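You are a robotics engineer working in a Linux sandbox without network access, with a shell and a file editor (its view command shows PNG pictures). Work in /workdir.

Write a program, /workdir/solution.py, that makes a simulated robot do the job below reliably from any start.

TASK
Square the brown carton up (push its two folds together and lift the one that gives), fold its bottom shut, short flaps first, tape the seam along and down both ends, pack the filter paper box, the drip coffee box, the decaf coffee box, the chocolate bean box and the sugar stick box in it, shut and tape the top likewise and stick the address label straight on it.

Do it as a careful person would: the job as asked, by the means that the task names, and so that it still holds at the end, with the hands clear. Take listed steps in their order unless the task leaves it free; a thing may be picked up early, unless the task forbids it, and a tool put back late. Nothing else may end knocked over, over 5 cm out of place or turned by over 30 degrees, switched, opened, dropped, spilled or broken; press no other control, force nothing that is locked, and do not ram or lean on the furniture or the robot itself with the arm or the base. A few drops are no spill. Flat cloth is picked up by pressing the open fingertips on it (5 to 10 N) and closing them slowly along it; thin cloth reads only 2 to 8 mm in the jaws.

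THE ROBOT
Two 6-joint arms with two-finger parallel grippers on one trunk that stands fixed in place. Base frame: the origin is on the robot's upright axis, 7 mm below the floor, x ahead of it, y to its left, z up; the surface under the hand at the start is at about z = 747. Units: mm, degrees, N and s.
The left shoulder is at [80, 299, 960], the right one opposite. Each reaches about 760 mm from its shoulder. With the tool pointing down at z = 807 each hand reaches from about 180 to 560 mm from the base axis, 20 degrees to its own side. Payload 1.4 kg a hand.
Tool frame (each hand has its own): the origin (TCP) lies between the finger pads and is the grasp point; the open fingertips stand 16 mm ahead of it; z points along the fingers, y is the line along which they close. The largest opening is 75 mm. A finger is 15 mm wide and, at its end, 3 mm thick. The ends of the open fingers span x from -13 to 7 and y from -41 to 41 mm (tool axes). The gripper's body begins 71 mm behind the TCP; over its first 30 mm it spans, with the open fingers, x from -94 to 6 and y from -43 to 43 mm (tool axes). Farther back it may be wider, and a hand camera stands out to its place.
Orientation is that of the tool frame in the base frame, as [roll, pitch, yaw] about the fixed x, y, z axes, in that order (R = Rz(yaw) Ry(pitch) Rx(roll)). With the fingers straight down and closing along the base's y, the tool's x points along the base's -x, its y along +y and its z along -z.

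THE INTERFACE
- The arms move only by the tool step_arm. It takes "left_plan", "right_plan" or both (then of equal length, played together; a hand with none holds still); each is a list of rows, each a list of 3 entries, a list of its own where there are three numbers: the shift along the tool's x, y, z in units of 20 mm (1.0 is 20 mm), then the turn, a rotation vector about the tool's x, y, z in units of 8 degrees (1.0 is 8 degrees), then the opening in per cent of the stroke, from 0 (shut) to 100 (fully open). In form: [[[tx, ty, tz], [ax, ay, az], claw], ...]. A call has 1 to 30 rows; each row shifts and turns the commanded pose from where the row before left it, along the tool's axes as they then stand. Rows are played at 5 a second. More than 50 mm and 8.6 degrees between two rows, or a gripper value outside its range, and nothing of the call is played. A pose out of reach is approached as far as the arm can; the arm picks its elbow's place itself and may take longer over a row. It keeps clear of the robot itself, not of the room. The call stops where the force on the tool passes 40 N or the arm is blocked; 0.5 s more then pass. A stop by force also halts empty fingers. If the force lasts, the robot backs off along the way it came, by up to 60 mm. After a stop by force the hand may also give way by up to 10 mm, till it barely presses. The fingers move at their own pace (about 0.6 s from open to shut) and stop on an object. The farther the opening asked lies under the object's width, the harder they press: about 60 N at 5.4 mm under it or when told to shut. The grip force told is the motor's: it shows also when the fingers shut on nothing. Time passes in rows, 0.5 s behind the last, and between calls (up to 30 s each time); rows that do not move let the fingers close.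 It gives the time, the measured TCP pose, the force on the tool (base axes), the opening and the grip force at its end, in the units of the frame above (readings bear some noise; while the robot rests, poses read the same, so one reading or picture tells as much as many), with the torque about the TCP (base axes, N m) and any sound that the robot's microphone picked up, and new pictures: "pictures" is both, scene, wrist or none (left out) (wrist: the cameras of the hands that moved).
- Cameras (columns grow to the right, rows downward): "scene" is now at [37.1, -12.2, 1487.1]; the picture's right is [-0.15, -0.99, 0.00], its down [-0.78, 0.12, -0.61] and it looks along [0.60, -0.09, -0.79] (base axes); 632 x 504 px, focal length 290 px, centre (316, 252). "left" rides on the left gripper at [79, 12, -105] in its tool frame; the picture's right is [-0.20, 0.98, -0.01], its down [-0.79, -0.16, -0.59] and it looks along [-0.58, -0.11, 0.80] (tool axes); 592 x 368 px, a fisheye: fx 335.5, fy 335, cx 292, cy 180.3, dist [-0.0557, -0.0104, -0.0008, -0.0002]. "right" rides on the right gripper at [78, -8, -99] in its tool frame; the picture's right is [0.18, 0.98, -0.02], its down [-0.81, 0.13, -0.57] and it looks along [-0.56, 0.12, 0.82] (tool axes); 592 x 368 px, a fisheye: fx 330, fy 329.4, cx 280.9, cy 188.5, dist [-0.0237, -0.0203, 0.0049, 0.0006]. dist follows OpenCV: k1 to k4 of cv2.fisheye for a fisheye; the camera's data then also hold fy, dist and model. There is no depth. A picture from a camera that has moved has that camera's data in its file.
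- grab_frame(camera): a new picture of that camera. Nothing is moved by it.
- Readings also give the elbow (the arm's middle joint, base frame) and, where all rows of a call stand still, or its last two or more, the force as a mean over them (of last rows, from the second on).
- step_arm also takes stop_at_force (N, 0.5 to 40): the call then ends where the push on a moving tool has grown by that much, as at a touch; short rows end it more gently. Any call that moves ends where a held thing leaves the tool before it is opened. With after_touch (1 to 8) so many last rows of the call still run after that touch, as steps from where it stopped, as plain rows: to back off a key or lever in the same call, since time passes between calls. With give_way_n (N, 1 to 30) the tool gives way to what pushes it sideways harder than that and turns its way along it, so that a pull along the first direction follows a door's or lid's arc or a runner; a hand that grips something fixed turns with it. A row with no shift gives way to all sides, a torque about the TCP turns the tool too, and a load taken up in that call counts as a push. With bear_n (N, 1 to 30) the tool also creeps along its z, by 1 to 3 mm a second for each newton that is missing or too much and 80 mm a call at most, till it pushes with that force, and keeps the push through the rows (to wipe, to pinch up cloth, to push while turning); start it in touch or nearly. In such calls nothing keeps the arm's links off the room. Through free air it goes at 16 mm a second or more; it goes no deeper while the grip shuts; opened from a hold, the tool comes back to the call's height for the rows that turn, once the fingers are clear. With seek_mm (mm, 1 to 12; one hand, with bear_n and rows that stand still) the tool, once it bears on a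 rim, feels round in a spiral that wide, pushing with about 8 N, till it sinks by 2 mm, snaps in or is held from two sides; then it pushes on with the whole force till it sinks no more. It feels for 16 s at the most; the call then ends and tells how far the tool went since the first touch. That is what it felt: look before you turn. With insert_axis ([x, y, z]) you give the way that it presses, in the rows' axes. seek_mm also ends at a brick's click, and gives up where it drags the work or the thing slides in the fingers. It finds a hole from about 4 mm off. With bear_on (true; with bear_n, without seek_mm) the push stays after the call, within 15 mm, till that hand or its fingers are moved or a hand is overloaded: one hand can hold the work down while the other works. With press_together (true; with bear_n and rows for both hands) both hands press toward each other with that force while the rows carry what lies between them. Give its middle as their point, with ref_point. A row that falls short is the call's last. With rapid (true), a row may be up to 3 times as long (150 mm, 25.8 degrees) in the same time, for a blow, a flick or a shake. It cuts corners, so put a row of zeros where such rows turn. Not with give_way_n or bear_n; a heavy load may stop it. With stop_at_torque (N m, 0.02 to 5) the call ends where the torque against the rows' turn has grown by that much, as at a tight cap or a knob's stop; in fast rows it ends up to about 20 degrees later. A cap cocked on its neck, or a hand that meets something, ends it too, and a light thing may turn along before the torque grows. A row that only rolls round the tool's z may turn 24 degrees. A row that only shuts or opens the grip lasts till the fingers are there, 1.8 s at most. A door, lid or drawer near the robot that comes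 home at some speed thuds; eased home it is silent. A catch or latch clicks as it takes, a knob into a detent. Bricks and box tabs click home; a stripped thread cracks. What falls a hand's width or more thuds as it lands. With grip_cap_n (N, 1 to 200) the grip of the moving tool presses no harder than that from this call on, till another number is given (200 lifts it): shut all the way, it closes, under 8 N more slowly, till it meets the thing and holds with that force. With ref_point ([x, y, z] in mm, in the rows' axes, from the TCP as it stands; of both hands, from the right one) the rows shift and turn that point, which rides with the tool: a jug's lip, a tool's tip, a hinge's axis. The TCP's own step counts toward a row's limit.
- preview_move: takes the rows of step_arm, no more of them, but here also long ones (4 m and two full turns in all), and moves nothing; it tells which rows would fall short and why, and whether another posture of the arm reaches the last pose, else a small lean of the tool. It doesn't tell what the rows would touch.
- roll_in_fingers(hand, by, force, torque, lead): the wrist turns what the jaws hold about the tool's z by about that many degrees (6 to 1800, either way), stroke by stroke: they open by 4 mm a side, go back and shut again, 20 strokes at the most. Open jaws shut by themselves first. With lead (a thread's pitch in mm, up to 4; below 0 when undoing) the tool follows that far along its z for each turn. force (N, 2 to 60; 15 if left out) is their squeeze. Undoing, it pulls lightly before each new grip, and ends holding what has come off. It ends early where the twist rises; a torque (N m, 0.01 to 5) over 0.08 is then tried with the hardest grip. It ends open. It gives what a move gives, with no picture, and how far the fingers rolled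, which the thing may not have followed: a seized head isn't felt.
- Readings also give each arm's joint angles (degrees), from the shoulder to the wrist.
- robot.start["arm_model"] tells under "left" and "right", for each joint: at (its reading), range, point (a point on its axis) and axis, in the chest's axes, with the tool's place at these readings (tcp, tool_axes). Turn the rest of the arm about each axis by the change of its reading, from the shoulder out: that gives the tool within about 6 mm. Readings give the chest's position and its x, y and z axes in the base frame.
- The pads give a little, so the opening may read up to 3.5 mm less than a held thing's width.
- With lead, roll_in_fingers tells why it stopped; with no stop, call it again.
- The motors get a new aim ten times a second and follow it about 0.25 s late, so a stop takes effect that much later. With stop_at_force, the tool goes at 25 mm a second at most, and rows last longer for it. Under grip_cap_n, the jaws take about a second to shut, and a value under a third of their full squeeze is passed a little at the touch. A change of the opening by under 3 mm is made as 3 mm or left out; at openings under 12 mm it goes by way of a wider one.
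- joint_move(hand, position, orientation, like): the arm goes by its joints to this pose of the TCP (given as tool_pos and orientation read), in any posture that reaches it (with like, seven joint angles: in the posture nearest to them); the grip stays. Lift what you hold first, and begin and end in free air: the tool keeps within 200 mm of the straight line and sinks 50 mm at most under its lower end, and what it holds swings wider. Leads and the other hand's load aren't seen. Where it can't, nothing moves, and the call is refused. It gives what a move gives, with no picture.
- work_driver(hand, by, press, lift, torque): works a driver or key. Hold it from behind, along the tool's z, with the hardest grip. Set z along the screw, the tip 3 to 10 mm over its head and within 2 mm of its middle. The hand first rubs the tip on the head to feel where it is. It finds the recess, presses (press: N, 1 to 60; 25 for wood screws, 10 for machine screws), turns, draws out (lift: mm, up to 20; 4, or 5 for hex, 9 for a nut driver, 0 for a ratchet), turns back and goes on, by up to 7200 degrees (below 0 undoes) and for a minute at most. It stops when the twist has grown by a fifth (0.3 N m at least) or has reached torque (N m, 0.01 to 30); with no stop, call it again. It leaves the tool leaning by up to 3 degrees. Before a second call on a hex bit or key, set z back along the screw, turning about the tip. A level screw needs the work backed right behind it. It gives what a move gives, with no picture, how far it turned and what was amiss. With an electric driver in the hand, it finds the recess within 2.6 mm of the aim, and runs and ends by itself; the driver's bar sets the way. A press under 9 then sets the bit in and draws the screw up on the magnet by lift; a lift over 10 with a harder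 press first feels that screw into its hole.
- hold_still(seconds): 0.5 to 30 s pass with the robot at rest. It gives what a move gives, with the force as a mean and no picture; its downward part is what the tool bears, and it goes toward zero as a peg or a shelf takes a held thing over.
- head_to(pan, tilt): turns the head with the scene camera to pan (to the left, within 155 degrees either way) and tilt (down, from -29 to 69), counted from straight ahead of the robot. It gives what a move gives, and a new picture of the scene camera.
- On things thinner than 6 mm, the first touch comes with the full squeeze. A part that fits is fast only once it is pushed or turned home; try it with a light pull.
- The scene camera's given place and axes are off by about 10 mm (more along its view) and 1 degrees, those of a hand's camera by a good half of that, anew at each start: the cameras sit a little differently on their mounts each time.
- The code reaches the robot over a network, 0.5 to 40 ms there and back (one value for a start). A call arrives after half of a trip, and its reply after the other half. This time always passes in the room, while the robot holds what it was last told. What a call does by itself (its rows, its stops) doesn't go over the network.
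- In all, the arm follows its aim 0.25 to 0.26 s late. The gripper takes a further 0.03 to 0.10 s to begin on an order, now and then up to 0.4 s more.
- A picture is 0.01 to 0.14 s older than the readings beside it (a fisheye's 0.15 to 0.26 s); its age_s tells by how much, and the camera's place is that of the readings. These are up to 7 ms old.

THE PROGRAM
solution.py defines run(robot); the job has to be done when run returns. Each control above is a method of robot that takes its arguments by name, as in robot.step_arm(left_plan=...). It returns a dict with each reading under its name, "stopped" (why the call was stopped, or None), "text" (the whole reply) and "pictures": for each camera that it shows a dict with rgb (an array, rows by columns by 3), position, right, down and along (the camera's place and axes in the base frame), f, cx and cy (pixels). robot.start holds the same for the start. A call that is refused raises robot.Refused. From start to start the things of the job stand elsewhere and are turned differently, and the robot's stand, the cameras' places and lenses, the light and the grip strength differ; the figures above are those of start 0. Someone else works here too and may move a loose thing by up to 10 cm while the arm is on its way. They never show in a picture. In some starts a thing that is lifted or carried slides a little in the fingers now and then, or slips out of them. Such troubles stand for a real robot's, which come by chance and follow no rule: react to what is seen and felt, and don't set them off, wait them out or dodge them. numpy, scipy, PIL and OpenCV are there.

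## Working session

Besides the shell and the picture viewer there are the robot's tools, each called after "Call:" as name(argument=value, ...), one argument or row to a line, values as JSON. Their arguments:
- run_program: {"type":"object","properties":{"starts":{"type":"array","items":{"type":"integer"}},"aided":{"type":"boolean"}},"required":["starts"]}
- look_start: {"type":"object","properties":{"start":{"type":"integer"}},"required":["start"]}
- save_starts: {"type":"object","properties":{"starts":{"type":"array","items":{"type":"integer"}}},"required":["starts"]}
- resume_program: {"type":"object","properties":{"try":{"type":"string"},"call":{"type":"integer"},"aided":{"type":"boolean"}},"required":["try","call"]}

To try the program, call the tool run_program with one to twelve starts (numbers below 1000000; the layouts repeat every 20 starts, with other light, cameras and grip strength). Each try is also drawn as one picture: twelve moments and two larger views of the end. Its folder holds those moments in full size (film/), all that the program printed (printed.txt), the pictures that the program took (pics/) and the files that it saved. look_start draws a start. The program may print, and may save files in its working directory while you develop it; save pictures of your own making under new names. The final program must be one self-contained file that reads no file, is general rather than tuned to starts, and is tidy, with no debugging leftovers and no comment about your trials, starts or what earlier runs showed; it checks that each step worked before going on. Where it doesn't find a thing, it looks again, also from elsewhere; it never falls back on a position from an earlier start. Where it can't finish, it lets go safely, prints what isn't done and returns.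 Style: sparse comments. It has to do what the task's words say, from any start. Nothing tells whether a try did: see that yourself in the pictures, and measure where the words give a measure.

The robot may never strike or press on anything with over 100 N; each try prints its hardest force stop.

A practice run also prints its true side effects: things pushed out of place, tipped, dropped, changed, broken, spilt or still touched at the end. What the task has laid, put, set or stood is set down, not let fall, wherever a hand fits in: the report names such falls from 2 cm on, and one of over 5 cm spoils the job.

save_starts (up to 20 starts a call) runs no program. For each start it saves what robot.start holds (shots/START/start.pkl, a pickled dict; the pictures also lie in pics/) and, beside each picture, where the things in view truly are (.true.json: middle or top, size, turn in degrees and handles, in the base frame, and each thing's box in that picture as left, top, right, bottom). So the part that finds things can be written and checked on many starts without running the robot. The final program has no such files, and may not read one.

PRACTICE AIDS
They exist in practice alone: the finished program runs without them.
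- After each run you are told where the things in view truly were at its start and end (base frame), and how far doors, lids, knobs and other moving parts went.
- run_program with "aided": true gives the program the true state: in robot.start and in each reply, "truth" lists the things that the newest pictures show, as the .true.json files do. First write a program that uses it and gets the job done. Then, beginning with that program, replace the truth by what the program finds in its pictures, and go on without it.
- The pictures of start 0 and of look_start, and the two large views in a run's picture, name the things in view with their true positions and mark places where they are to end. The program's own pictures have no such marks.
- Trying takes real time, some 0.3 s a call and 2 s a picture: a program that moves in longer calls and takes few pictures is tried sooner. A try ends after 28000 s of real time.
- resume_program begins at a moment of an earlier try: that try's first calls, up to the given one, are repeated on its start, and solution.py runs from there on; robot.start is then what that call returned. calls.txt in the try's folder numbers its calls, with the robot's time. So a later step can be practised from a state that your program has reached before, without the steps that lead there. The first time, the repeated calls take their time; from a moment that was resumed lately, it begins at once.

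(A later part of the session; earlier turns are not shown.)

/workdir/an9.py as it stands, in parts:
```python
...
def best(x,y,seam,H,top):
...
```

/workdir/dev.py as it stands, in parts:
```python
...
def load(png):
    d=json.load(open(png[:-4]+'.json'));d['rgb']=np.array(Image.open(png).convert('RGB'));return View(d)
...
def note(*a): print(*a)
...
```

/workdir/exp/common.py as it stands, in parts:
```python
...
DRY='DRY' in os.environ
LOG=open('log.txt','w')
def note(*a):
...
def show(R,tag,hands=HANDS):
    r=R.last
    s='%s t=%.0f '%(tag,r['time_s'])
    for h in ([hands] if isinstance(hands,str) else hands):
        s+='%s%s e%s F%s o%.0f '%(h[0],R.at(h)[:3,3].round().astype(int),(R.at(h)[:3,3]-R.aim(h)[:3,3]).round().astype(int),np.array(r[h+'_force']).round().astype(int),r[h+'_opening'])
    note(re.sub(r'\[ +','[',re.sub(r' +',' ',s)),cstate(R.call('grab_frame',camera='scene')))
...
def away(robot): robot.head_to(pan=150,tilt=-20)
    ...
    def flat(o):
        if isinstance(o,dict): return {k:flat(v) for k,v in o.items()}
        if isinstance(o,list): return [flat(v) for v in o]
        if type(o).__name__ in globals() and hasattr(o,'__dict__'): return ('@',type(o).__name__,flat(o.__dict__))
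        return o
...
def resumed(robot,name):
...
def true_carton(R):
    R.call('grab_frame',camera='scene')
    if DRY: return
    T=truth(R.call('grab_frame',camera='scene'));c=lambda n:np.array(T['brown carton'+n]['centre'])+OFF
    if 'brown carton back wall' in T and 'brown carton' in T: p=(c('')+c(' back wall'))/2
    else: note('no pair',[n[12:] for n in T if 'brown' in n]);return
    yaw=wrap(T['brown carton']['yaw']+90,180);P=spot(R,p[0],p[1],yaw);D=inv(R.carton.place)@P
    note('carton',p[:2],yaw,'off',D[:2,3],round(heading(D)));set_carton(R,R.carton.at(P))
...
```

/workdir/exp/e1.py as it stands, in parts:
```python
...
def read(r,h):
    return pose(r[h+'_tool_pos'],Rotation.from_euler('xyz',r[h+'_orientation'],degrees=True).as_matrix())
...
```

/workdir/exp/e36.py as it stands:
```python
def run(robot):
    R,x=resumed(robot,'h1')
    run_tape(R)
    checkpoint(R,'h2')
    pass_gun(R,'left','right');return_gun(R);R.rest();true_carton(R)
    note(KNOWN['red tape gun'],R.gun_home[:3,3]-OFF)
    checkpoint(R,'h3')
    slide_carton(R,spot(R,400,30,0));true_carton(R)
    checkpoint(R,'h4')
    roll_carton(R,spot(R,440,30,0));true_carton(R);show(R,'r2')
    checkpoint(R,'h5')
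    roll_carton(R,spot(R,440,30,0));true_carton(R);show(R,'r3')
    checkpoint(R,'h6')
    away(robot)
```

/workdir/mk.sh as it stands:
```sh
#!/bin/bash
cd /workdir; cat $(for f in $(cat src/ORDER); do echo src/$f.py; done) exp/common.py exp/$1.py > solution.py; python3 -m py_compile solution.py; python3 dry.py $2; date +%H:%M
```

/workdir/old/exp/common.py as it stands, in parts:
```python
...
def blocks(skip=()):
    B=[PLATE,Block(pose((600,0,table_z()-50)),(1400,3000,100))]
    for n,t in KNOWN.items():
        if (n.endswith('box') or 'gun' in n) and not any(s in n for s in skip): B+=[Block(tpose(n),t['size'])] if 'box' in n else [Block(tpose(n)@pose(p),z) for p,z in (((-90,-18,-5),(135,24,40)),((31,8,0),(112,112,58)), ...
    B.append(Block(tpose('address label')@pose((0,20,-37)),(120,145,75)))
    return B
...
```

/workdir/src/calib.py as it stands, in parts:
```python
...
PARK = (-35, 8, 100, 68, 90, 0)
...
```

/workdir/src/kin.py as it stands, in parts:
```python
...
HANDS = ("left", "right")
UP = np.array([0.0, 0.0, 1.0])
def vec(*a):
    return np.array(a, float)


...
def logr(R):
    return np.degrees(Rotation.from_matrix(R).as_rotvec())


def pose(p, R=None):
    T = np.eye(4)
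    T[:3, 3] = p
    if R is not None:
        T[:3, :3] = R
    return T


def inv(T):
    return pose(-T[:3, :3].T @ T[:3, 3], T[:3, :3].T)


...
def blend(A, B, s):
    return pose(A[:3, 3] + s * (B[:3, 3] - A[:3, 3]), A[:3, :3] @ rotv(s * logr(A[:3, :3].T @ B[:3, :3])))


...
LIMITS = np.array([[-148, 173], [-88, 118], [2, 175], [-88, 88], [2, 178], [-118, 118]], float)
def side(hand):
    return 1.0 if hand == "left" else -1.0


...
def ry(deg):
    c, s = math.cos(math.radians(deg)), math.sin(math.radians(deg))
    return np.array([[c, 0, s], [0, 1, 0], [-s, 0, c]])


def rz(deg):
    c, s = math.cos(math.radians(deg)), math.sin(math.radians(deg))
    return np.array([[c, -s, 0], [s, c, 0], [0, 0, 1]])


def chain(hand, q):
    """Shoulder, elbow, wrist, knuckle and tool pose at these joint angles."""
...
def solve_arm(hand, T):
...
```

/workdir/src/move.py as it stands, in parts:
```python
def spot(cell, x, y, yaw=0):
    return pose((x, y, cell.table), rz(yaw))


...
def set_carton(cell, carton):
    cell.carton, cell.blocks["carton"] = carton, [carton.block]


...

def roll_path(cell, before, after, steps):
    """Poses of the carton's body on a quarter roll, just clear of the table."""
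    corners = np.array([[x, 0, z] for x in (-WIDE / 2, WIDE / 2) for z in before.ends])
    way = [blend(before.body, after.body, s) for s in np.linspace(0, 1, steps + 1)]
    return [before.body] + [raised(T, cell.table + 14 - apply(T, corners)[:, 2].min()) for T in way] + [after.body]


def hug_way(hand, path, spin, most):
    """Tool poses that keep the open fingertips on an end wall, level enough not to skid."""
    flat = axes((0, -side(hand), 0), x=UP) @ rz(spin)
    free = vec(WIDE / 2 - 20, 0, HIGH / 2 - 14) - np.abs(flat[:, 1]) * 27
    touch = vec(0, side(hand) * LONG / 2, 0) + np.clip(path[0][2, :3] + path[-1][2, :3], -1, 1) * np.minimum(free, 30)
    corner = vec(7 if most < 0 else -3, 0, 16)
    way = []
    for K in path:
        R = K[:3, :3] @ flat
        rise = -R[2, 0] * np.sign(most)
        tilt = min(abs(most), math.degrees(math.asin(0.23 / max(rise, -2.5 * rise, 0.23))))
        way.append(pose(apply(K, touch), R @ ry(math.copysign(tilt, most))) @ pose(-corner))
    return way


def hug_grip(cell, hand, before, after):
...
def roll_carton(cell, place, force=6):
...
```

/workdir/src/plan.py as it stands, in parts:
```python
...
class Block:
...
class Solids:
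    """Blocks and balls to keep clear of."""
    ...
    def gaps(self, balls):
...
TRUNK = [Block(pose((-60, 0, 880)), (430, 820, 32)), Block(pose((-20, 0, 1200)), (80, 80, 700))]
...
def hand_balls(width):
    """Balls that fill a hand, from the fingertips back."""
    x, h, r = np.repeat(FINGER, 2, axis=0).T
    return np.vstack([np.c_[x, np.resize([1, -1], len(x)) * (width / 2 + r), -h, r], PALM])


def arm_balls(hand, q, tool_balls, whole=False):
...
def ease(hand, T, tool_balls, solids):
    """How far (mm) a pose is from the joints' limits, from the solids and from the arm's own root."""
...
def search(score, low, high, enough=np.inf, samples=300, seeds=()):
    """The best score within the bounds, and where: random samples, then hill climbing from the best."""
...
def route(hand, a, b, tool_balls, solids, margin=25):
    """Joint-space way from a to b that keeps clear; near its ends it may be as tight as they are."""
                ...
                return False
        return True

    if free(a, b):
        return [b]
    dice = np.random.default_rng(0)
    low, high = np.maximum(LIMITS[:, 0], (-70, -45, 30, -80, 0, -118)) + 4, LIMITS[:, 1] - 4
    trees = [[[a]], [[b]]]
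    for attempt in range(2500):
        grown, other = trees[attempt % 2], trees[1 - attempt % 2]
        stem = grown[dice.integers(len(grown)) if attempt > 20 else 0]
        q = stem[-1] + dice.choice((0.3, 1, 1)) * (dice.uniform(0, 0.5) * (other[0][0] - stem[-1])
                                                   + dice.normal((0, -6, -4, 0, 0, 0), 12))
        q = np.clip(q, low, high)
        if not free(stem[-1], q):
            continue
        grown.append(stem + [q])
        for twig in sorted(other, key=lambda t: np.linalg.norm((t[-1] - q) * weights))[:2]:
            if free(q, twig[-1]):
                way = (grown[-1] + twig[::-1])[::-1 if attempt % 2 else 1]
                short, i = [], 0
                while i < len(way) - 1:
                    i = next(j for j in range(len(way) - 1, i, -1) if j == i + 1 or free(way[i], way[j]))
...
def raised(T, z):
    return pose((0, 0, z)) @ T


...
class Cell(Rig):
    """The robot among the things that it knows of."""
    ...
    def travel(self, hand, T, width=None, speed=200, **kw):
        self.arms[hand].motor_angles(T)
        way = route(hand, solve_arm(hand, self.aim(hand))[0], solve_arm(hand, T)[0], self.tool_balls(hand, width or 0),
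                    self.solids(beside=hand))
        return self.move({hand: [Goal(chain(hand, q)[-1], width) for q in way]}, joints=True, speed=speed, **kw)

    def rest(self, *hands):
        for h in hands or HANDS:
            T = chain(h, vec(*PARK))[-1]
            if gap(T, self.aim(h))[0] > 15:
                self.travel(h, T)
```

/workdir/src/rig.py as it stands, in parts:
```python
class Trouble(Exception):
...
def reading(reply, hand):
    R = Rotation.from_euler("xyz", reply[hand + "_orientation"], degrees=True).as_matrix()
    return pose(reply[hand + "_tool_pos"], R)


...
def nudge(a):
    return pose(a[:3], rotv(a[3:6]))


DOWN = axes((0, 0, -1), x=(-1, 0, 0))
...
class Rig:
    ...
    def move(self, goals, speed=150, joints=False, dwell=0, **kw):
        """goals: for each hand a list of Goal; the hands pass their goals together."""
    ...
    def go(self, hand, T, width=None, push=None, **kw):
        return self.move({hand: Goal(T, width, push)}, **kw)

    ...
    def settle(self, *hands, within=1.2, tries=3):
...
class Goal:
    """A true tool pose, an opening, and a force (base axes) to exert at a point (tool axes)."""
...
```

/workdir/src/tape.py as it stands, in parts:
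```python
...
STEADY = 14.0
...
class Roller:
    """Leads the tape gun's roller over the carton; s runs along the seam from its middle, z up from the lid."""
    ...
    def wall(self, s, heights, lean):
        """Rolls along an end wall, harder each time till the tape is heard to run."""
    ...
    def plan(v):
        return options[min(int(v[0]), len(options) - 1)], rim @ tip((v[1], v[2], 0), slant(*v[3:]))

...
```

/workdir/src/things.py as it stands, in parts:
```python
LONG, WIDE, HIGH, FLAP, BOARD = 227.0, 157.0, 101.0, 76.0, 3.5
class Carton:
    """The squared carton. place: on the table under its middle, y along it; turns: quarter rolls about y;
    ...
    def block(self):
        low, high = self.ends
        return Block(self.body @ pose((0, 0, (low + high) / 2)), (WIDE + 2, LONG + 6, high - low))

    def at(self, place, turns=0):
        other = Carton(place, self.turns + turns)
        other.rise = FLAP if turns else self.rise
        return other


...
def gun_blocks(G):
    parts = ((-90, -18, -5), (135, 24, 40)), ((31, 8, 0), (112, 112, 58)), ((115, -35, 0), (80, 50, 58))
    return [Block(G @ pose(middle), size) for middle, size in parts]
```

```bash
cd /workdir && sed -i '1i import copy' src/kin.py && head -5 src/kin.py && cat dev.py | head -60 && cat > an12.py <<'E'
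from dev import *
import sys
exec(''.join(open(f'src/{f}.py').read() for f in open('src/ORDER').read().split()))
c=Cell.__new__(Cell);c.table=743;c.blocks={'trunk':TRUNK,'table':[Block(pose((600,0,693)),(1400,3000,100))]}
for turns in (0,1,2):
  print('turns',turns)
  for y in (-20,30,80,130):
    row=[]
    for xb,xa in ((340,340),(380,380),(420,420),(460,460),(400,440),(440,400),(500,500)):
        b=Carton(spot(c,xb,y),turns)
        if turns==1:b.rise=BOARD
        a=b.at(spot(c,xa,y),1)
        row.append('%d>%d:%4d%4d'%(xb,xa,*[hug_grip(c,h,b,a)[0] for h in HANDS]))
    print('%4d'%y,' | '.join(row))
E
time python3 an12.py
```

```text
import copy
import math
import time

import cv2
import sys,pickle,json,glob,os
for f in open('/workdir/src/ORDER').read().split():
    exec(open(f'/workdir/src/{f}.py').read())
from PIL import Image
np.set_printoptions(precision=2,suppress=True,linewidth=200)
def load(png):
    d=json.load(open(png[:-4]+'.json'));d['rgb']=np.array(Image.open(png).convert('RGB'));return View(d)
def tile(ims,cols,out='/workdir/v/a.png'):
    h=max(i.shape[0] for i in ims);w=max(i.shape[1] for i in ims)
    cols=min(cols,len(ims))
    W=np.zeros((h*((len(ims)+cols-1)//cols),w*cols,3),np.uint8)
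    for k,i in enumerate(ims):
        if i.ndim==2:i=np.dstack([i]*3)
        W[(k//cols)*h:(k//cols)*h+i.shape[0],(k%cols)*w:(k%cols)*w+i.shape[1]]=i
    Image.fromarray(W).save(out)

def note(*a): print(*a)
class FakeRobot:
    def __init__(s,n): s.start=pickle.load(open(f'/workdir/shots/{n}/start.pkl','rb'))
def load_views(f):
    out=[]
    for d in pickle.load(open(f,'rb')):
        v=View.__new__(View);v.__dict__.update(d);out.append(v)
    return out
def true_things(s):
    return {t['name']:t for c in ('scene','left','right') for t in json.load(open(f'/workdir/shots/{s}/pics/000_{c}.true.json'))['things']}

def ortho(v,F,xr,yr,z,s=3,grid=20):
    X,Y=np.meshgrid(np.arange(xr[0],xr[1],1/s),np.arange(yr[1],yr[0],-1/s))
    P=apply(F,np.dstack([X,Y,np.full_like(X,z)]))
    uv=v.project(P).astype(np.float32)
    im=cv2.remap(v.rgb,uv[...,0],uv[...,1],cv2.INTER_CUBIC)
    im=(255*(im/255.)**0.7).astype(np.uint8)
    if grid:
        for x in range(-(-xr[0]//grid)*grid,xr[1],grid):
            cv2.putText(im,str(x),(int((x-xr[0])*s)-10,10),0,0.35,(255,255,0))
            for y in range(-(-yr[0]//grid)*grid,yr[1],grid):
                cv2.circle(im,(int((x-xr[0])*s),int((yr[1]-y)*s)),1,(0,255,0),-1)
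                cv2.putText(im,str(y),(0,int((yr[1]-y)*s)+4),0,0.35,(255,255,0))
    return im
turns 0
 -20 340>340:  25  22 | 380>380:  25  21 | 420>420:  26  21 | 460>460:  27  21 | 400>440:  25  19 | 440>400:  27  23 | 500>500:  26  22
  30 340>340:  22  18 | 380>380:  20  25 | 420>420:  19  28 | 460>460:  19  27 | 400>440:  17  25 | 440>400:  21  29 | 500>500:  18  28
  80 340>340:  10  25 | 380>380:   6  25 | 420>420:-101  25 | 460>460:-106  26 | 400>440:-104  25 | 440>400:   4  25 | 500>500:-110  26
 130 340>340:-103  26 | 380>380:-108  26 | 420>420:-110  27 | 460>460:-110  28 | 400>440:-110  25 | 440>400:-110  30 | 500>500:-110  29
turns 1
 -20 340>340:  28  24 | 380>380:  29  23 | 420>420:  26  20 | 460>460:  25  20 | 400>440:  25  19 | 440>400:  27  22 | 500>500:  26  24
  30 340>340:  24  25 | 380>380:  22  25 | 420>420:  19  27 | 460>460:  21  25 | 400>440:  18  25 | 440>400:  20  27 | 500>500:  23  25
  80 340>340:  15  25 | 380>380:  15  28 | 420>420:  12  29 | 460>460:   5  26 | 400>440:   8  28 | 440>400:  15  26 | 500>500:-105  27
 130 340>340:   5  31 | 380>380:-100  30 | 420>420:-106  27 | 460>460:-110  33 | 400>440:-109  26 | 440>400:-103  29 | 500>500:-110  33
turns 2
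 -20 340>340:  21  14 | 380>380:  16  10 | 420>420:  12  -4 | 460>460:   8  -1 | 400>440:  10  -5 | 440>400:  14  -3 | 500>500:   4   3
  30 340>340:  12  23 | 380>380:   8  18 | 420>420:   5  14 | 460>460:   3   9 | 400>440:   3   6 | 440>400:   6  16 | 500>500:   0   4
  80 340>340:  -8  23 | 380>380:  -5  22 | 420>420:  -2  19 | 460>460:-101  14 | 400>440:  -2  17 | 440>400:  -3  21 | 500>500:-110   8
 130 340>340: -17  25 | 380>380:-101  24 | 420>420:-108  22 | 460>460:-110  17 | 400>440:-110  19 | 440>400:-104  24 | 500>500:-110  13
real	0m41.392s
user	0m41.529s
sys	0m0.032s
```

```bash
cd /workdir
python3 - <<'E'
s=open('src/move.py').read()
s=s.replace('def roll_path(cell, before, after, steps):','def roll_path(cell, before, after, steps, lift=14):').replace('cell.table + 14 -','cell.table + lift -')
s=s.replace('''    free = vec(WIDE / 2 - 20, 0, HIGH / 2 - 14) - np.abs(flat[:, 1]) * 27
    touch = vec(0, side(hand) * LONG / 2, 0) + np.clip(path[0][2, :3] + path[-1][2, :3], -1, 1) * np.minimum(free, 30)
''','''    free = np.minimum(vec(WIDE / 2 - 18, 0, HIGH / 2 - 14) - np.abs(flat[:, 1]) * 27, (50, 0, 25))
    touch = vec(0, side(hand) * LONG / 2, 0) + np.clip(path[0][2, :3] + path[-1][2, :3], -1, 1) * free
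''')
s+='''

def flap_grip(cell, hand, before, after):
    """How to pinch a short flap at the lying carton's near mouth so that the hand can follow it upright."""
    path, balls, solids = roll_path(cell, before, after, 3, 4), hand_balls(30), cell.solids("carton")
    mouth = pose((0, 0, 0), ry(180 - 90 * before.turns))

    def grip(v):
        return mouth @ pose((v[0], side(hand) * (LONG - BOARD) / 2, HIGH / 2 + FLAP - 18), ry(v[1]) @ DOWN)

    def score(v):
        poses = [K @ grip(v) for K in path]
        return min(ease(hand, T, balls, solids) for T in poses + [poses[i] @ pose((0, 0, -55)) for i in (0, -1)])

    value, v = search(score, (-40, 0), (30, 45), enough=30, samples=30)
    return value, grip(v)


def stand_carton(cell, place):
    before, after = cell.carton, cell.carton.at(place, 1)
    (value, grip), hand = max(((flap_grip(cell, h, before, after), h) for h in HANDS), key=lambda o: o[0][0])
    note('stand', hand, round(value), grip[:3, 2:])
    if value < 2:
        raise Trouble("no hand can stand the carton up here")
    way = [K @ grip for K in roll_path(cell, before, after, 12, 4)]
    cell.travel(hand, way[0] @ pose((0, 0, -55)), 30)
    cell.go(hand, way[0], speed=60)
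    cell.settle(hand)
    cell.grip(hand, 0, grip_cap_n=20)
    show(cell, 'pinch', hand)
    cell.move({hand: way[1:]}, speed=60, dwell=2)
    show(cell, 'up', hand)
    cell.grip(hand, 24)
    cell.go(hand, way[-1] @ pose((0, 0, -55)), speed=60)
    set_carton(cell, after)
'''
open('src/move.py','w').write(s)
E
cat > an12.py <<'E'
from dev import *
c=Cell.__new__(Cell);c.table=743;c.blocks={'trunk':TRUNK,'table':[Block(pose((600,0,693)),(1400,3000,100))]}
c.blocks['low']=[Block(pose((500,-400,743)),(600,560,2*60)),Block(pose((500,500,743)),(600,500,2*40))]
for turns in (0,2):
  print('turns',turns)
  for y in (30,130,200):
    row=[]
    for xb,xa in ((340,400),(380,400),(420,420),(460,450),(400,450),(500,450),(540,450)):
        b=Carton(spot(c,xb,y),turns)
        a=b.at(spot(c,xa,min(y,130)),1)
        row.append('%d>%d:%4d%5d'%(xb,xa,*[flap_grip(c,h,b,a)[0] for h in HANDS]))
    print('%4d'%y,' | '.join(row))
for turns in (0,1):
  for y,yaw in ((30,5),(80,10),(130,18),(130,12)):
    row=[]
    for xb,xa in ((340,340),(400,400),(450,450),(450,490)):
        b=Carton(spot(c,xb,y,yaw),turns)
        if turns==1:b.rise=BOARD
        a=b.at(spot(c,xa,y,yaw),1)
        row.append('%d>%d:%4d%5d'%(xb,xa,*[hug_grip(c,h,b,a)[0] for h in HANDS]))
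    print('hug',turns,y,yaw,' | '.join(row))
E
time python3 an12.py
```

```text
turns 0
  30 340>400:-129 -127 | 380>400:-124 -119 | 420>420:-126 -123 | 460>450:-127 -124 | 400>450:-127 -124 | 500>450:-126 -124 | 540>450:-125 -123
 130 340>400:-135 -125 | 380>400:-133 -123 | 420>420:-133 -123 | 460>450:-134 -133 | 400>450:-138 -133 | 500>450:-131 -133 | 540>450:-128 -133
 200 340>400:-140 -125 | 380>400:-138 -123 | 420>420:-135 -123 | 460>450:-137 -133 | 400>450:-140 -133 | 500>450:-133 -133 | 540>450:-129 -133
turns 2
  30 340>400:-108 -114 | 380>400:-108 -101 | 420>420:-116 -108 | 460>450:-118 -116 | 400>450:-119 -115 | 500>450:-118 -116 | 540>450:-117 -115
 130 340>400:-120 -118 | 380>400:-126 -115 | 420>420:-127 -114 | 460>450:-125 -115 | 400>450:-128 -115 | 500>450:-123 -115 | 540>450:-121 -115
 200 340>400:-134 -118 | 380>400:-132 -115 | 420>420:-129 -114 | 460>450:-124 -115 | 400>450:-132 -115 | 500>450:-124 -115 | 540>450:-122 -115
hug 0 30 5 340>340:   9   13 | 400>400:  17    9 | 450>450:  20   10 | 450>490:  16    0
hug 0 80 10 340>340:   7   15 | 400>400:  12   15 | 450>450:  15    9 | 450>490:  15    0
hug 0 130 18 340>340:   5   18 | 400>400:   9   19 | 450>450:  14 -103 | 450>490:  14 -110
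hug 0 130 12 340>340:   7   15 | 400>400:  11   16 | 450>450:  13   15 | 450>490:  14    9
hug 1 30 5 340>340:   1    4 | 400>400:  19   -2 | 450>450:  16   -6 | 450>490:   2  -17
hug 1 80 10 340>340:  -2    4 | 400>400:   9   -3 | 450>450:   0   -8 | 450>490:   0  -13
hug 1 130 18 340>340:  -4    5 | 400>400:  -1    4 | 450>450:  16    0 | 450>490:  -1 -110
hug 1 130 12 340>340:  -8    7 | 400>400:   0    1 | 450>450:   6    1 | 450>490:   1   -1
real	0m38.008s
user	0m38.140s
sys	0m0.032s
```

```bash
cd /workdir && cat > an13.py <<'E'
from dev import *
for y in (245,140,20):
  for z in (860,900,980):
    row=[]
    for x in range(240,560,45):
        ok=[a for a in range(-60,121,3) if solve_arm('left',pose((x,y,z),ry(-a)@DOWN))[1]>2]
        row.append('%d:%4s%4s'%(x,*((ok[0],ok[-1]) if ok else ('-','-'))))
    print(y,z,' | '.join(row))
E
python3 an13.py
```

```text
245 860 240: -51  51 | 285: -42  54 | 330: -33  60 | 375: -24  69 | 420: -18  75 | 465:  -9  78 | 510:   0  81 | 555:   9  87
245 900 240: -39  63 | 285: -33  63 | 330: -27  66 | 375: -18  75 | 420: -12  81 | 465:  -6  84 | 510:   3  87 | 555:  12  90
245 980 240: -15  81 | 285: -12  81 | 330:  -9  84 | 375:  -3  87 | 420:   0  96 | 465:   6  96 | 510:  12  96 | 555:  21  99
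140 860 240: -48  81 | 285: -39  75 | 330: -30  78 | 375: -21  78 | 420: -15  81 | 465:  -6  84 | 510:   3  87 | 555:  15  90
140 900 240: -39  84 | 285: -30  78 | 330: -24  84 | 375: -15  84 | 420:  -9  84 | 465:  -3  87 | 510:   9  90 | 555:  18  93
140 980 240: -15  87 | 285: -12  90 | 330:  -6  93 | 375:  -3  93 | 420:   3  96 | 465:   9  96 | 510:  18  99 | 555:  27 102
20 860 240: -39  87 | 285: -30  87 | 330: -21  87 | 375: -12  87 | 420:  -3  87 | 465:   9  90 | 510:  18  93 | 555:  27  96
20 900 240: -30  87 | 285: -21  87 | 330: -15  87 | 375:  -6  90 | 420:   0  90 | 465:  12  93 | 510:  21  93 | 555:  30  99
20 980 240:  -9  87 | 285:  -3  90 | 330:   3  93 | 375:   9  96 | 420:  15  96 | 465:  21  99 | 510:  30 102 | 555:  39 105
```

```bash
cd /workdir && python3 - <<'E'
s=open('src/move.py').read()
a=s.index('def flap_grip')
s=s[:a]+'''def flap_way(hand, path, turns, across, tilt, slip):
    """Tool poses that pinch a short flap at the lying carton's near mouth; at the end it pivots in the fingers."""
    point = ry(180 - 90 * turns) @ vec(across, side(hand) * (LONG - BOARD) / 2, HIGH / 2 + FLAP - 18)
    rolled = np.r_[0, np.linspace(0, 90, len(path) - 2), 90]
    return [K @ pose(point, ry(270 - 90 * turns - tilt - max(a + slip - 90, 0)) @ DOWN) for K, a in zip(path, rolled)]


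def flap_grip(cell, hand, before, after):
    path, balls, solids = roll_path(cell, before, after, 4, 4), hand_balls(30), cell.solids("carton")

    def score(v):
        way = flap_way(hand, path, before.turns, *v)
        way += [way[i] @ pose((0, 0, -50)) for i in (0, -1)]
        return min([15] + [ease(hand, T, balls, solids) for T in way]) - v[2] / 3

    return search(score, (-20, 45, 0), (35, 88, 22), enough=14, samples=30)


def stand_carton(cell, place):
    before, after = cell.carton, cell.carton.at(place, 1)
    (value, v), hand = max(((flap_grip(cell, h, before, after), h) for h in HANDS), key=lambda o: o[0][0])
    note('stand', hand, round(value), v)
    if value < -4:
        raise Trouble("no hand can stand the carton up here")
    way = flap_way(hand, roll_path(cell, before, after, 12, 4), before.turns, *v)
    cell.travel(hand, way[0] @ pose((0, 0, -50)), 30)
    cell.go(hand, way[0], speed=60)
    cell.settle(hand)
    cell.grip(hand, 0, grip_cap_n=15)
    show(cell, 'pinch', hand)
    cell.move({hand: way[1:8]}, speed=60)
    show(cell, 'half', hand)
    cell.move({hand: way[8:] + [Goal(way[-1], push=-5 * UP)]}, speed=60, dwell=2)
    show(cell, 'up', hand)
    cell.go(hand, way[-1])
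    cell.grip(hand, 24)
    cell.go(hand, way[-1] @ pose((0, 0, -50)), speed=60)
    set_carton(cell, after)
'''
open('src/move.py','w').write(s)
s=open('an12.py').read()
s=s[:s.index('for turns in (0,1)')].replace('(30,130,200)','(30,80,130)').replace('(340,400),(380,400),(420,420),(460,450),(400,450),(500,450),(540,450)','(380,380),(420,380),(460,380),(420,420),(460,420),(460,450),(500,450)')
open('an12.py','w').write(s)
E
python3 an12.py
```

```text
turns 0
  30 380>380: -23  -24 | 420>380: -14  -14 | 460>380:   0   -5 | 420>420:-107  -22 | 460>420:-107  -14 | 460>450:-113 -109 | 500>450:-110 -108
  80 380>380:-113  -28 | 420>380:-113  -24 | 460>380:-111  -18 | 420>420:-115  -43 | 460>420:-112  -45 | 460>450:-115 -112 | 500>450:-113 -112
 130 380>380:-118  -50 | 420>380:-115  -46 | 460>380:-114  -45 | 420>420:-118 -109 | 460>420:-117 -109 | 460>450:-120 -116 | 500>450:-114 -116
turns 2
  30 380>380: -16  -22 | 420>380: -10  -10 | 460>380:   9    7 | 420>420: -11  -12 | 460>420:   8    5 | 460>450:   6    0 | 500>450:   8   -1
  80 380>380:-107  -20 | 420>380: -18  -14 | 460>380:   2    7 | 420>420:-107  -14 | 460>420:  -5    0 | 460>450:-108  -14 | 500>450:   1   -3
 130 380>380:-111  -35 | 420>380:-108  -14 | 460>380: -11   -2 | 420>420:-112  -28 | 460>420:-109  -21 | 460>450:-113  -39 | 500>450:-107  -32
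```

```bash
cd /workdir && python3 - <<'E'
s=open('exp/e36.py').read()
s=s.replace('spot(R,400,30,0)','spot(R,440,35,5)').replace("roll_carton(R,spot(R,440,30,0));true_carton(R);show(R,'r2')","roll_carton(R,spot(R,475,35,5));true_carton(R);show(R,'r2')").replace("roll_carton(R,spot(R,440,30,0));true_carton(R);show(R,'r3')","R.rest();stand_carton(R,spot(R,425,35,0));true_carton(R);show(R,'r3')")
open('exp/e36.py','w').write(s)
E
./mk.sh e36
```

```text
steady 28 95 [  8.8 -43.8 -41.4  -0.7  39.6 -27.2]
50
CK h2 dry_start0 call 148
{'name': 'red tape gun', 'centre': [351.0, -21.0, 1169.0], 'size': [307.0, 125.0, 58.0], 'yaw': -3.0, 'tilt': 83, 'foot_top_z': [1067.0, 1272.0], 'handles': [[256.0, -19.0, 1177.0]]} [ 468. -283.  776
CK h3 dry_start0 call 167
CK h4 dry_start0 call 172
hug left 16 [257.  -14.3]
hug right -4 [ 92.4 -16.1]
hug right -4 [ 92.4 -16.1]
  File "/workdir/dry.py", line 21, in <module>
    try: runpy.run_path('/workdir/solution.py')['run'](Dry());print('dry ok')
         ~~~~~~~~~~~~~~~~~~~~~~~~~~~~~~~~~~~~~~~~~~~~~^^^^^^^
  File "/workdir/solution.py", line 1270, in run
    roll_carton(R,spot(R,475,35,5));true_carton(R);show(R,'r2')
    ~~~~~~~~~~~^^^^^^^^^^^^^^^^^^^^
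  File "/workdir/solution.py", line 940, in roll_carton
    raise Trouble("the %s hand cannot roll the carton here" % h)
<run_path>.Trouble: the right hand cannot roll the carton here

03:18
```

```bash
cd /workdir && cat > an13.py <<'E'
import os;os.environ['DRY']='1'
from dev import *
os.chdir('/tmp/dry_start0');exec(open('/workdir/exp/common.py').read())
class F(FakeRobot):
    r={}
    def put(s,*a):pass
c,_=resumed(F(0),'h4_dry')
b=c.carton;a=b.at(spot(c,475,35,5),1)
def why(c,h,T,balls):
    q,m=solve_arm(h,T);B=arm_balls(h,q,balls)
    g={n:Solids(bl).gaps(B) for n,bl in c.blocks.items() if n!='carton'}
    n=min(g,key=lambda n:g[n].min());i=g[n].argmin()
    print(q.round(),round(m),n,round(g[n].min()),i,(B[i]-(0,0,c.table,0)).round(),T[:3,2].round(2))
for h in HANDS:
    val,v=hug_grip(c,h,b,a);print(h,val,v)
    for T in hug_way(h,roll_path(c,b,a,4),*v): why(c,h,T,hand_balls(50))
E
python3 an13.py
```

```text
left 16.317480282831838 [257.  -14.3]
[ -6.  45. 141. -82.  13.  89.] 6 chocolate bean box 47 40 [429. 262.  90.  11.] [ 0.3 -0.9 -0.1]
[ -6.  41. 142. -79.  13.  89.] 9 chocolate bean box 61 30 [435. 245.  99.  12.] [ 0.3 -0.9 -0.1]
[ -6.  28. 136. -37.  14.  88.] 12 chocolate bean box 79 30 [426. 244. 119.  12.] [ 0.3 -0.9 -0.1]
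[ -6.  28. 124.  -2.  14.  88.] 12 chocolate bean box 83 30 [418. 243. 122.  12.] [ 0.2 -0.9 -0.2]
[ -5.  38. 110.  25.  13.  88.] 11 chocolate bean box 71 30 [414. 241. 108.  12.] [ 0.1 -1.  -0.2]
[-5. 53. 93. 49. 14. 89.] 12 chocolate bean box 29 38 [483. 264.  71.  11.] [ 0.  -1.  -0.2]
[-5. 55. 93. 47. 14. 89.] 12 chocolate bean box 17 38 [483. 264.  57.  11.] [ 0.  -1.  -0.2]
right -4.327793826769948 [ 92.4 -16.1]
[  5.  51. 129. -87.  16.  90.] 1 gun 36 38 [ 473. -194.  101.   11.] [ 0.2  1.  -0. ]
[  5.  48. 130. -85.  16.  90.] 3 gun 49 38 [ 473. -194.  115.   11.] [ 0.2  1.  -0. ]
[  4.  35. 126. -45.  16.  89.] 14 gun 66 31 [ 472. -177.  127.   12.] [ 0.2  1.  -0.1]
[  4.  34. 114.  -9.  16.  88.] 14 gun 65 31 [ 467. -178.  127.   12.] [ 0.1  1.  -0.2]
[ 4. 44. 97. 20. 14. 88.] 12 gun 47 38 [ 468. -194.  112.   11.] [-0.   1.  -0.2]
[ 4. 60. 77. 48. 13. 87.] 11 gun 10 44 [ 504. -211.   82.   14.] [-0.1  1.  -0.2]
[ 4. 62. 77. 46. 13. 87.] 11 gun -4 44 [ 504. -211.   68.   14.] [-0.1  1.  -0.2]
```

```bash
cd /workdir && sed -i 's/vec(WIDE \/ 2 - 18, 0, HIGH \/ 2 - 14) - np.abs(flat\[:, 1\]) \* 27, (50, 0, 25))/vec(WIDE \/ 2 - 15, 0, HIGH \/ 2 - 14) - np.abs(flat[:, 1]) * 27, (64, 0, 25))/' src/move.py && cat >> dev.py <<'E'
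def layout(s,boxes=True):
    K=json.load(open(f'/workdir/cal/{s}_truth.json'))
    if isinstance(K,list): K={t['name']:t for t in K}
    tp=lambda n:pose(K[n]['centre'],rz(K[n]['yaw']))
    c=Cell.__new__(Cell);c.table=min(t['foot_top_z'][0] for n,t in K.items() if n.endswith('box'))
    c.blocks={'trunk':TRUNK,'table':[Block(pose((600,0,c.table-50)),(1400,3000,100))]}
    for n,t in K.items():
        if n.endswith('box') and boxes: c.blocks[n]=[Block(tp(n),t['size'])]
    c.gun_home=tp('red tape gun');c.blocks['gun']=gun_blocks(c.gun_home)
    c.blocks['feeder']=[Block(tp('address label')@pose((0,20,-37)),(120,145,75))]
    c.K=K;return c
E
cat > an13.py <<'E'
from dev import *
from multiprocessing import Pool
def f(s):
    c=layout(s,False);best=None
    for y in (40,65,15,90):
      for xa in (470,510):
       for xb in (420,):
        for yaw in ((y-40)/8+1,):
            b=Carton(spot(c,xb,y,yaw),1);b.rise=BOARD;a=b.at(spot(c,xa,y,yaw),1);u=a.at(spot(c,420,y,0),1)
            room=min(c.solids('table').room(k.block.balls()) for k in (b,a,u))
            if room<5: continue
            v=[round(hug_grip(c,h,b,a)[0]) for h in HANDS]+[round(max(flap_grip(c,h,a,u)[0] for h in HANDS))+8]
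            if best is None or min(v)>min(best[0]): best=(v,y,xb,xa,round(room))
            if min(v)>=12: return s,best
    return s,best
for r in Pool(2).map(f,range(20)): print(r)
E
time python3 an13.py
```

```text
(0, ([18, 19, 16], 65, 420, 470, 163))
(1, ([15, 16, 18], 90, 420, 510, 128))
(2, ([19, 16, 17], 40, 420, 470, 130))
(3, ([16, 3, 18], 90, 420, 510, 81))
(4, ([19, 2, 16], 65, 420, 470, 32))
(5, ([18, 27, 16], 40, 420, 470, 183))
(6, ([18, 14, 17], 40, 420, 470, 137))
(7, ([18, 15, 16], 65, 420, 470, 29))
(8, ([16, 10, 18], 90, 420, 510, 116))
(9, ([15, 6, 17], 90, 420, 510, 109))
(10, ([18, 26, 17], 40, 420, 470, 155))
(11, ([18, 22, 16], 65, 420, 470, 175))
(12, ([18, 23, 16], 40, 420, 470, 148))
(13, ([16, 3, 18], 90, 420, 510, 77))
(14, ([18, 23, 16], 65, 420, 470, 112))
(15, ([18, 10, 16], 65, 420, 470, 122))
(16, ([18, 16, 15], 90, 420, 470, 158))
(17, ([18, 3, 14], 90, 420, 470, 60))
(18, ([18, 20, 16], 65, 420, 470, 118))
(19, ([18, 15, 16], 65, 420, 470, 135))
real	1m31.319s
user	2m46.890s
sys	0m0.099s
```

```bash
cd /workdir && sed -i 's/spot(R,440,35,5)/spot(R,440,65,4)/; s/spot(R,475,35,5)/spot(R,475,65,4)/; s/spot(R,425,35,0)/spot(R,420,65,0)/' exp/e36.py && ./mk.sh e36
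```

```text
steady 28 95 [  8.8 -43.8 -41.4  -0.7  39.6 -27.2]
50
CK h2 dry_start0 call 148
{'name': 'red tape gun', 'centre': [351.0, -21.0, 1169.0], 'size': [307.0, 125.0, 58.0], 'yaw': -3.0, 'tilt': 83, 'foot_top_z': [1067.0, 1272.0], 'handles': [[256.0, -19.0, 1177.0]]} [ 468. -283.  776
CK h3 dry_start0 call 167
CK h4 dry_start0 call 172
hug left 17 [256.1 -19.3]
hug right 17 [126.4 -26.8]
CK h5 dry_start0 call 180
stand left 8 [ 2.2 68.2 20.6]
stand left 8 [ 2.2 68.2 20.6]
  File "/workdir/solution.py", line 979, in stand_carton
    cell.travel(hand, way[0] @ pose((0, 0, -50)), 30)
    ~~~~~~~~~~~^^^^^^^^^^^^^^^^^^^^^^^^^^^^^^^^^^^^^^
  File "/workdir/solution.py", line 763, in travel
    way = route(hand, solve_arm(hand, self.aim(hand))[0], solve_arm(hand, T)[0], self.tool_balls(hand, width or 0),
                self.solids(beside=hand))
  File "/workdir/solution.py", line 717, in route
    raise Trouble("the %s arm finds no free way" % hand)
<run_path>.Trouble: the left arm finds no free way

03:20
```

```bash
cd /workdir && cat >> dev.py <<'E'
def from_ck(name):
    os.environ['DRY']='1';d=os.getcwd();os.chdir('/tmp/dry_start0');exec(open('/workdir/exp/common.py').read().replace("LOG=open('log.txt','w')","LOG=sys.stdout"),globals());os.chdir(d)
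    class F(FakeRobot):
        r={}
        def put(s,*a):pass
    return resumed(F(0),name)[0]
def why(c,h,T,balls,skip=()):
    q,m=solve_arm(h,T);B=arm_balls(h,q,balls);W=arm_balls(h,q,balls,True)
    g={n:Solids(bl).gaps(B) for n,bl in c.blocks.items() if n not in skip}
    n=min(g,key=lambda n:g[n].min());i=g[n].argmin()
    print(q.round(),round(m),n,round(g[n].min()),i,(B[i]-(0,0,c.table,0)).round(),T[:3,2].round(2),'self',round(Solids([],W[-6:]).room(W[:len(balls)])))
E
cat > an13.py <<'E'
from dev import *
c=from_ck('h5_dry');b=c.carton;a=b.at(spot(c,420,65,0),1)
way=flap_way('left',roll_path(c,b,a,4,4),2,2.2,68.2,20.6)
for T in [way[0]@pose((0,0,-50))]+way: why(c,'left',T,hand_balls(30))
why(c,'left',chain('left',vec(*PARK))[-1],hand_balls(50))
why(c,'left',way[0]@pose((0,0,-50)),hand_balls(50))
E
python3 an13.py
```

```text
[ 51.   3. 170. -48. 140.  28.] 5 carton 13 3 [328. 150.  96.   2.] [ 0.9  0.1 -0.4] self 89
[ 41.  18. 165. -64. 131.  20.] 10 carton -25 7 [368. 152.  87.   2.] [ 0.9  0.1 -0.4] self 118
[ 41.  17. 165. -62. 131.  20.] 10 carton -25 7 [368. 152.  91.   2.] [ 0.9  0.1 -0.4] self 118
[ 33.  -7. 143.   5. 115.  27.] 32 carton -22 3 [368. 155. 133.   2.] [ 0.7  0.1 -0.7] self 109
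[ 25.   5. 114.  41. 101.  25.] 47 carton 2 1 [370. 156. 162.   2.] [ 0.4  0.  -0.9] self 132
[19. 28. 81. 70. 91. 20.] 18 carton 12 1 [388. 158. 172.   2.] [ 0.  0. -1.] self 119
[17. 37. 72. 72. 90. 17.] 16 carton -8 3 [424. 160. 152.   2.] [-0.  0. -1.] self 117
[17. 37. 73. 71. 90. 17.] 17 carton -12 3 [424. 160. 148.   2.] [-0.  0. -1.] self 120
[-35.   8. 100.  68.  90.   0.] 20 trunk 143 0 [272. 481. 203.   2.] [ 0.1  0.  -1. ] self 79
[ 51.   3. 170. -48. 140.  28.] 5 carton 13 3 [328. 140.  96.   2.] [ 0.9  0.1 -0.4] self 89
```

```bash
cd /workdir && python3 - <<'E'
s=open('src/plan.py').read()
s=s.replace("for attempt in range(2500):","for attempt in range(900):")
s=s.replace('''        q = np.clip(q, low, high)
''','''        if dice.random() < 0.35:
            q = solve_arm(hand, raised(chain(hand, stem[-1])[-1] @ nudge(dice.normal(0, 6, 6)), dice.uniform(10, 150)))[0]
        q = np.clip(q, low, high)
''')
s=s.replace('''    raise Trouble("the %s arm finds no free way" % hand)''','''    if margin > 5:
        return route(hand, a, b, tool_balls, solids, margin / 2.3)
    raise Trouble("the %s arm finds no free way" % hand)''')
open('src/plan.py','w').write(s)
E
time ./mk.sh e36
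```

```text
steady 28 95 [  8.8 -43.8 -41.4  -0.7  39.6 -27.2]
50
CK h2 dry_start0 call 146
{'name': 'red tape gun', 'centre': [351.0, -21.0, 1169.0], 'size': [307.0, 125.0, 58.0], 'yaw': -3.0, 'tilt': 83, 'foot_top_z': [1067.0, 1272.0], 'handles': [[256.0, -19.0, 1177.0]]} [ 468. -283.  776
CK h3 dry_start0 call 165
CK h4 dry_start0 call 170
hug left 17 [256.1 -19.3]
hug right 17 [126.4 -26.8]
CK h5 dry_start0 call 178
stand left 8 [ 2.2 68.2 20.6]
CK h6 dry_start0 call 193
CK h6 dry_start0 call 193
dry ok
03:20
real	0m7.642s
user	0m7.806s
sys	0m0.041s
```

Call:
resume_program(
  try="052_start0",
  call=113,
  aided=true,
)

```text
start 0: the program crashed; ended at 318 s after 24 calls; force stops 0; side effects: mo carton front bottom is still touched; mo gun is still touched; picture: runs/054_start0/film.png
truly, at the start (base frame, mm): brown carton middle [436.0, 54.0, 748.0], turned -94.0 degrees; filter paper box middle [618.0, 102.0, 761.0], turned 123.0 degrees; brown carton inside top [392.0, 57.0, 825.0], turned -94.0 degrees; drip coffee box middle [556.0, 224.0, 767.0], turned -10.0 degrees; decaf coffee box middle [620.0, 367.0, 767.0], turned 90.0 degrees; chocolate bean box middle [439.0, 298.0, 764.0], turned 178.0 degrees; sugar stick box middle [324.0, 360.0, 762.0], turned 8.0 degrees; address label middle [374.0, -428.0, 822.0], turned -94.0 degrees; brown carton back bottom flap middle [338.0, -90.0, 758.0], turned to 0.0 degrees (shut 90.0, open 0.0); brown carton front bottom flap middle [348.0, 60.0, 748.0], turned to 0.0 degrees (shut 90.0, open 0.0); brown carton back wall middle [427.0, -95.0, 758.0], turned to 178.0 degrees (shut 90.0, open 0.0); brown carton left bottom flap middle [354.0, 95.0, 755.0], turned to 0.0 degrees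 (shut 90.0, open 0.0); brown carton left wall middle [439.0, 89.0, 755.0], turned to 2.0 degrees (shut 90.0, open 0.0); brown carton back top flap middle [516.0, -101.0, 758.0], turned to 0.0 degrees (shut 90.0, open 0.0); brown carton front top flap middle [525.0, 49.0, 748.0], turned to 0.0 degrees (shut 90.0, open 0.0); brown carton left top flap middle [523.0, 84.0, 755.0], turned to 0.0 degrees (shut 90.0, open 0.0)
truly, at the end (base frame, mm): brown carton middle [388.0, 130.0, 873.0], turned -89.0 degrees; filter paper box middle [623.0, 99.0, 761.0], turned 122.0 degrees; brown carton inside top [465.0, 131.0, 918.0], turned -89.0 degrees; drip coffee box middle [561.0, 254.0, 767.0], turned -28.0 degrees; decaf coffee box middle [620.0, 367.0, 767.0], turned 90.0 degrees; chocolate bean box middle [439.0, 298.0, 764.0], turned 178.0 degrees; sugar stick box middle [324.0, 360.0, 762.0], turned 8.0 degrees; address label middle [374.0, -428.0, 822.0], turned -94.0 degrees; brown carton front bottom flap middle [426.0, 130.0, 924.0], turned to 90.4 degrees (shut 90.0, open 0.0); brown carton back bottom flap middle [504.0, 125.0, 924.0], turned to 90.2 degrees (shut 90.0, open 0.0); red tape gun middle [460.0, -119.0, 973.0], turned 92.0 degrees; brown carton right wall middle [467.0, 16.0, 873.0], turned to 87.4 degrees (shut 90.0, open 0.0); brown carton left bottom flap middle [463.0, 201.0, 918.0], turned to 93.5 degrees (shut 90.0, open 0.0); brown carton back wall middle [542.0, 125.0, 873.0], turned to 92.6 degrees (shut 90.0, open 0.0); brown carton front top flap middle [388.0, 130.0, 784.0], turned to -0.4 degrees (shut 90.0, open 0.0); brown carton left wall middle [464.0, 239.0, 873.0], turned to 87.4 degrees (shut 90.0, open 0.0)
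truly, parts that move: brown carton back bottom flap turns from 90 (shut) to 0 (open) degrees: 0 at the start, 0 to 90.2 on the way, 90.2 at the end; brown carton front bottom flap turns from 90 (shut) to 0 (open) degrees: 0 at the start, 0 to 90.4 on the way, 90.4 at the end; brown carton back wall turns from 90 (shut) to 0 (open) degrees: 178 at the start, 92.6 to 178 on the way, 92.6 at the end; brown carton left bottom flap turns from 90 (shut) to 0 (open) degrees: 0 at the start, 0 to 94.2 on the way, 93.5 at the end; brown carton left wall turns from 90 (shut) to 0 (open) degrees: 2 at the start, 2 to 87.4 on the way, 87.4 at the end; brown carton back top flap turns from 90 (shut) to 0 (open) degrees: 0 at the start, -0.3 to 0 on the way, -0.3 at the end; brown carton front top flap turns from 90 (shut) to 0 (open) degrees: 0 at the start, -0.4 to 2 on the way, -0.4 at the end; brown carton left top flap turns from 90 (shut) to 0 (open) degrees: 0 at the start, 0 to 1.1 on the way, 1.1 at the end
Traceback (most recent call last):
  File "solution.py", line 1267, in run
    run_tape(R)
    ~~~~~~~~^^^
  File "solution.py", line 1164, in run_tape
    cell.move({"right": [steady, Goal(steady, push=-STEADY * UP)]}, speed=30, dwell=2)
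    ~~~~~~~~~^^^^^^^^^^^^^^^^^^^^^^^^^^^^^^^^^^^^^^^^^^^^^^^^^^^^^^^^^^^^^^^^^^^^^^^^^
  File "solution.py", line 353, in move
    return self.play(paths, **kw)
           ~~~~~~~~~^^^^^^^^^^^^^
  File "solution.py", line 309, in play
    raise Trouble(reply["stopped"] or "an arm fell short of its goal")
<run_path>.Trouble: an arm fell short of its goal
```

```bash
cd /workdir && ./L 1 170 | grep -v "heard: rip$" | tail -42; ./L | grep -o rip | wc -l
```

```text
runs/054_start0
steady 28 95 [  8.8 -43.8 -41.4  -0.7  39.6 -27.2]
(-130.5, -48) [-1.  1. -3.] [0. 0. 0.] [0. 0. 0.] [-2.  0. -5.]
(-125.5, -48) [-2.  2. -0.] [0. 0. 0.] [0. 0. 0.] [-1.  6. -4.]
(-125.5, -30) [2. 2. 2.] [0. 0. 0.] [-2.  0.  0.] [ 0.  3. -6.]
(-125.5, -12) [-2.  2.  1.] [0. 0. 0.] [-0.  0.  0.] [ 0.  4. -6.]
(-127.5, -5) [-1.  3. -1.] [0. 0. 0.] [-2.  0.  0.] [-0.  1. -3.]
(-126.5, 18.0) [ 2.  2. -0.] [0. 0. 0.] [-2.  0.  0.] [-1.  0. -5.]
(-108.5, 18.0) [ 1.  1. -1.] [0. 0. 0.] [-2.  0.  0.] [-0.  1. -5.]
(-108.5, 12.0) [ 1. -1.  2.] [0. 0. 0.] [-2.  0.  0.] [0. 0. 3.]
(-85, 12.0) [-9. -1.  1.] [0. 0. 0.] [-2.  0.  2.] [-1.  1.  2.]
(-85, 12.0) [-7. -1. -0.] [ 0.6 -0.4  0. ] [-2.  0.  2.] [-1.  1.  2.]
(-60, 12.0) [-5. -1. -0.] [ 0.6 -0.4  0. ] [-2.  0.  2.] [-1.  2.  2.]
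  !call 130  heard: rip, rip, rip
(0, 12.0) [-1. -1. -1.] [ 0.6 -0.4  0. ] [-2.  0.  2.] [-0.  2.  1.]
  !call 131  heard: rip, rip, rip
(55, 12.0) [ 0. -3. -2.] [ 0.6 -0.4  0. ] [-2.  0.  1.] [0. 2. 1.]
  !call 132  heard: rip, rip
(85, 12.0) [-1. -4. -2.] [ 0.6 -0.4  0. ] [-2.  0. -1.] [-1.  2.  1.]
(104.5, 12.0) [-1. -4. -0.] [ 0.6 -0.4  0. ] [-2.  0. -3.] [-2.  3.  2.]
  !call 136  right hand out of reach, : row 8 (row 8: the arm would meet the other arm; short by 21.0 mm and 4.0 degrees)
14
```

```bash
cd /workdir && tail -4 runs/054*/calls.txt; cat > exp/e37.py <<'E'
def run(robot):
    r=robot.start;dice=np.random.default_rng(1);out=[]
    for h in HANDS: r=robot.joint_move(hand=h,position=list(r[h+'_tool_pos']),orientation=list(r[h+'_orientation']),like=list(r[h+'_joint angles']))
    A={h:reading(r,h) for h in HANDS};Q={h:solve_arm(h,A[h])[0] for h in HANDS}
    W={'left':22,'right':0}
    while len(out)<260:
        q={h:np.clip(Q[h]+dice.normal(0,(7,7,9,18,18,35)),LIMITS[:,0]+3,LIMITS[:,1]-3) for h in HANDS}
        B={h:arm_balls(h,q[h],hand_balls(W[h]),True) for h in HANDS}
        c=Solids([],B['left']).room(B['right'])
        if not -35<c<25: continue
        T={h:chain(h,q[h])[-1] for h in HANDS};n=24;plans={}
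        if min(solve_arm(h,blend(A[h],T[h],s))[1] for h in HANDS for s in (.3,.6,.9))<1: continue
        for h in HANDS:
            P=[blend(A[h],T[h],k/n) for k in range(n+1)]
            plans[h+'_plan']=[[(D[:3,3]/20).tolist(),(logr(D[:3,:3])/8).tolist(),0.0] for D in [inv(a)@b for a,b in zip(P,P[1:])]]
        t=robot.preview_move(**plans)['text'];out.append((T,t))
        if len(out)<4: note(round(c),t[:400])
    pickle.dump((A,out),open('/workdir/ck/preview%s.pkl'%('_dry'*DRY),'wb'))
    away(robot)
E
./mk.sh e37
```

```text
134 309.7 s step_arm
135 314.6 s step_arm
136 316.8 s step_arm
137 317.5 s joint_move
1 
22 
20 
20 
dry ok
03:24
```

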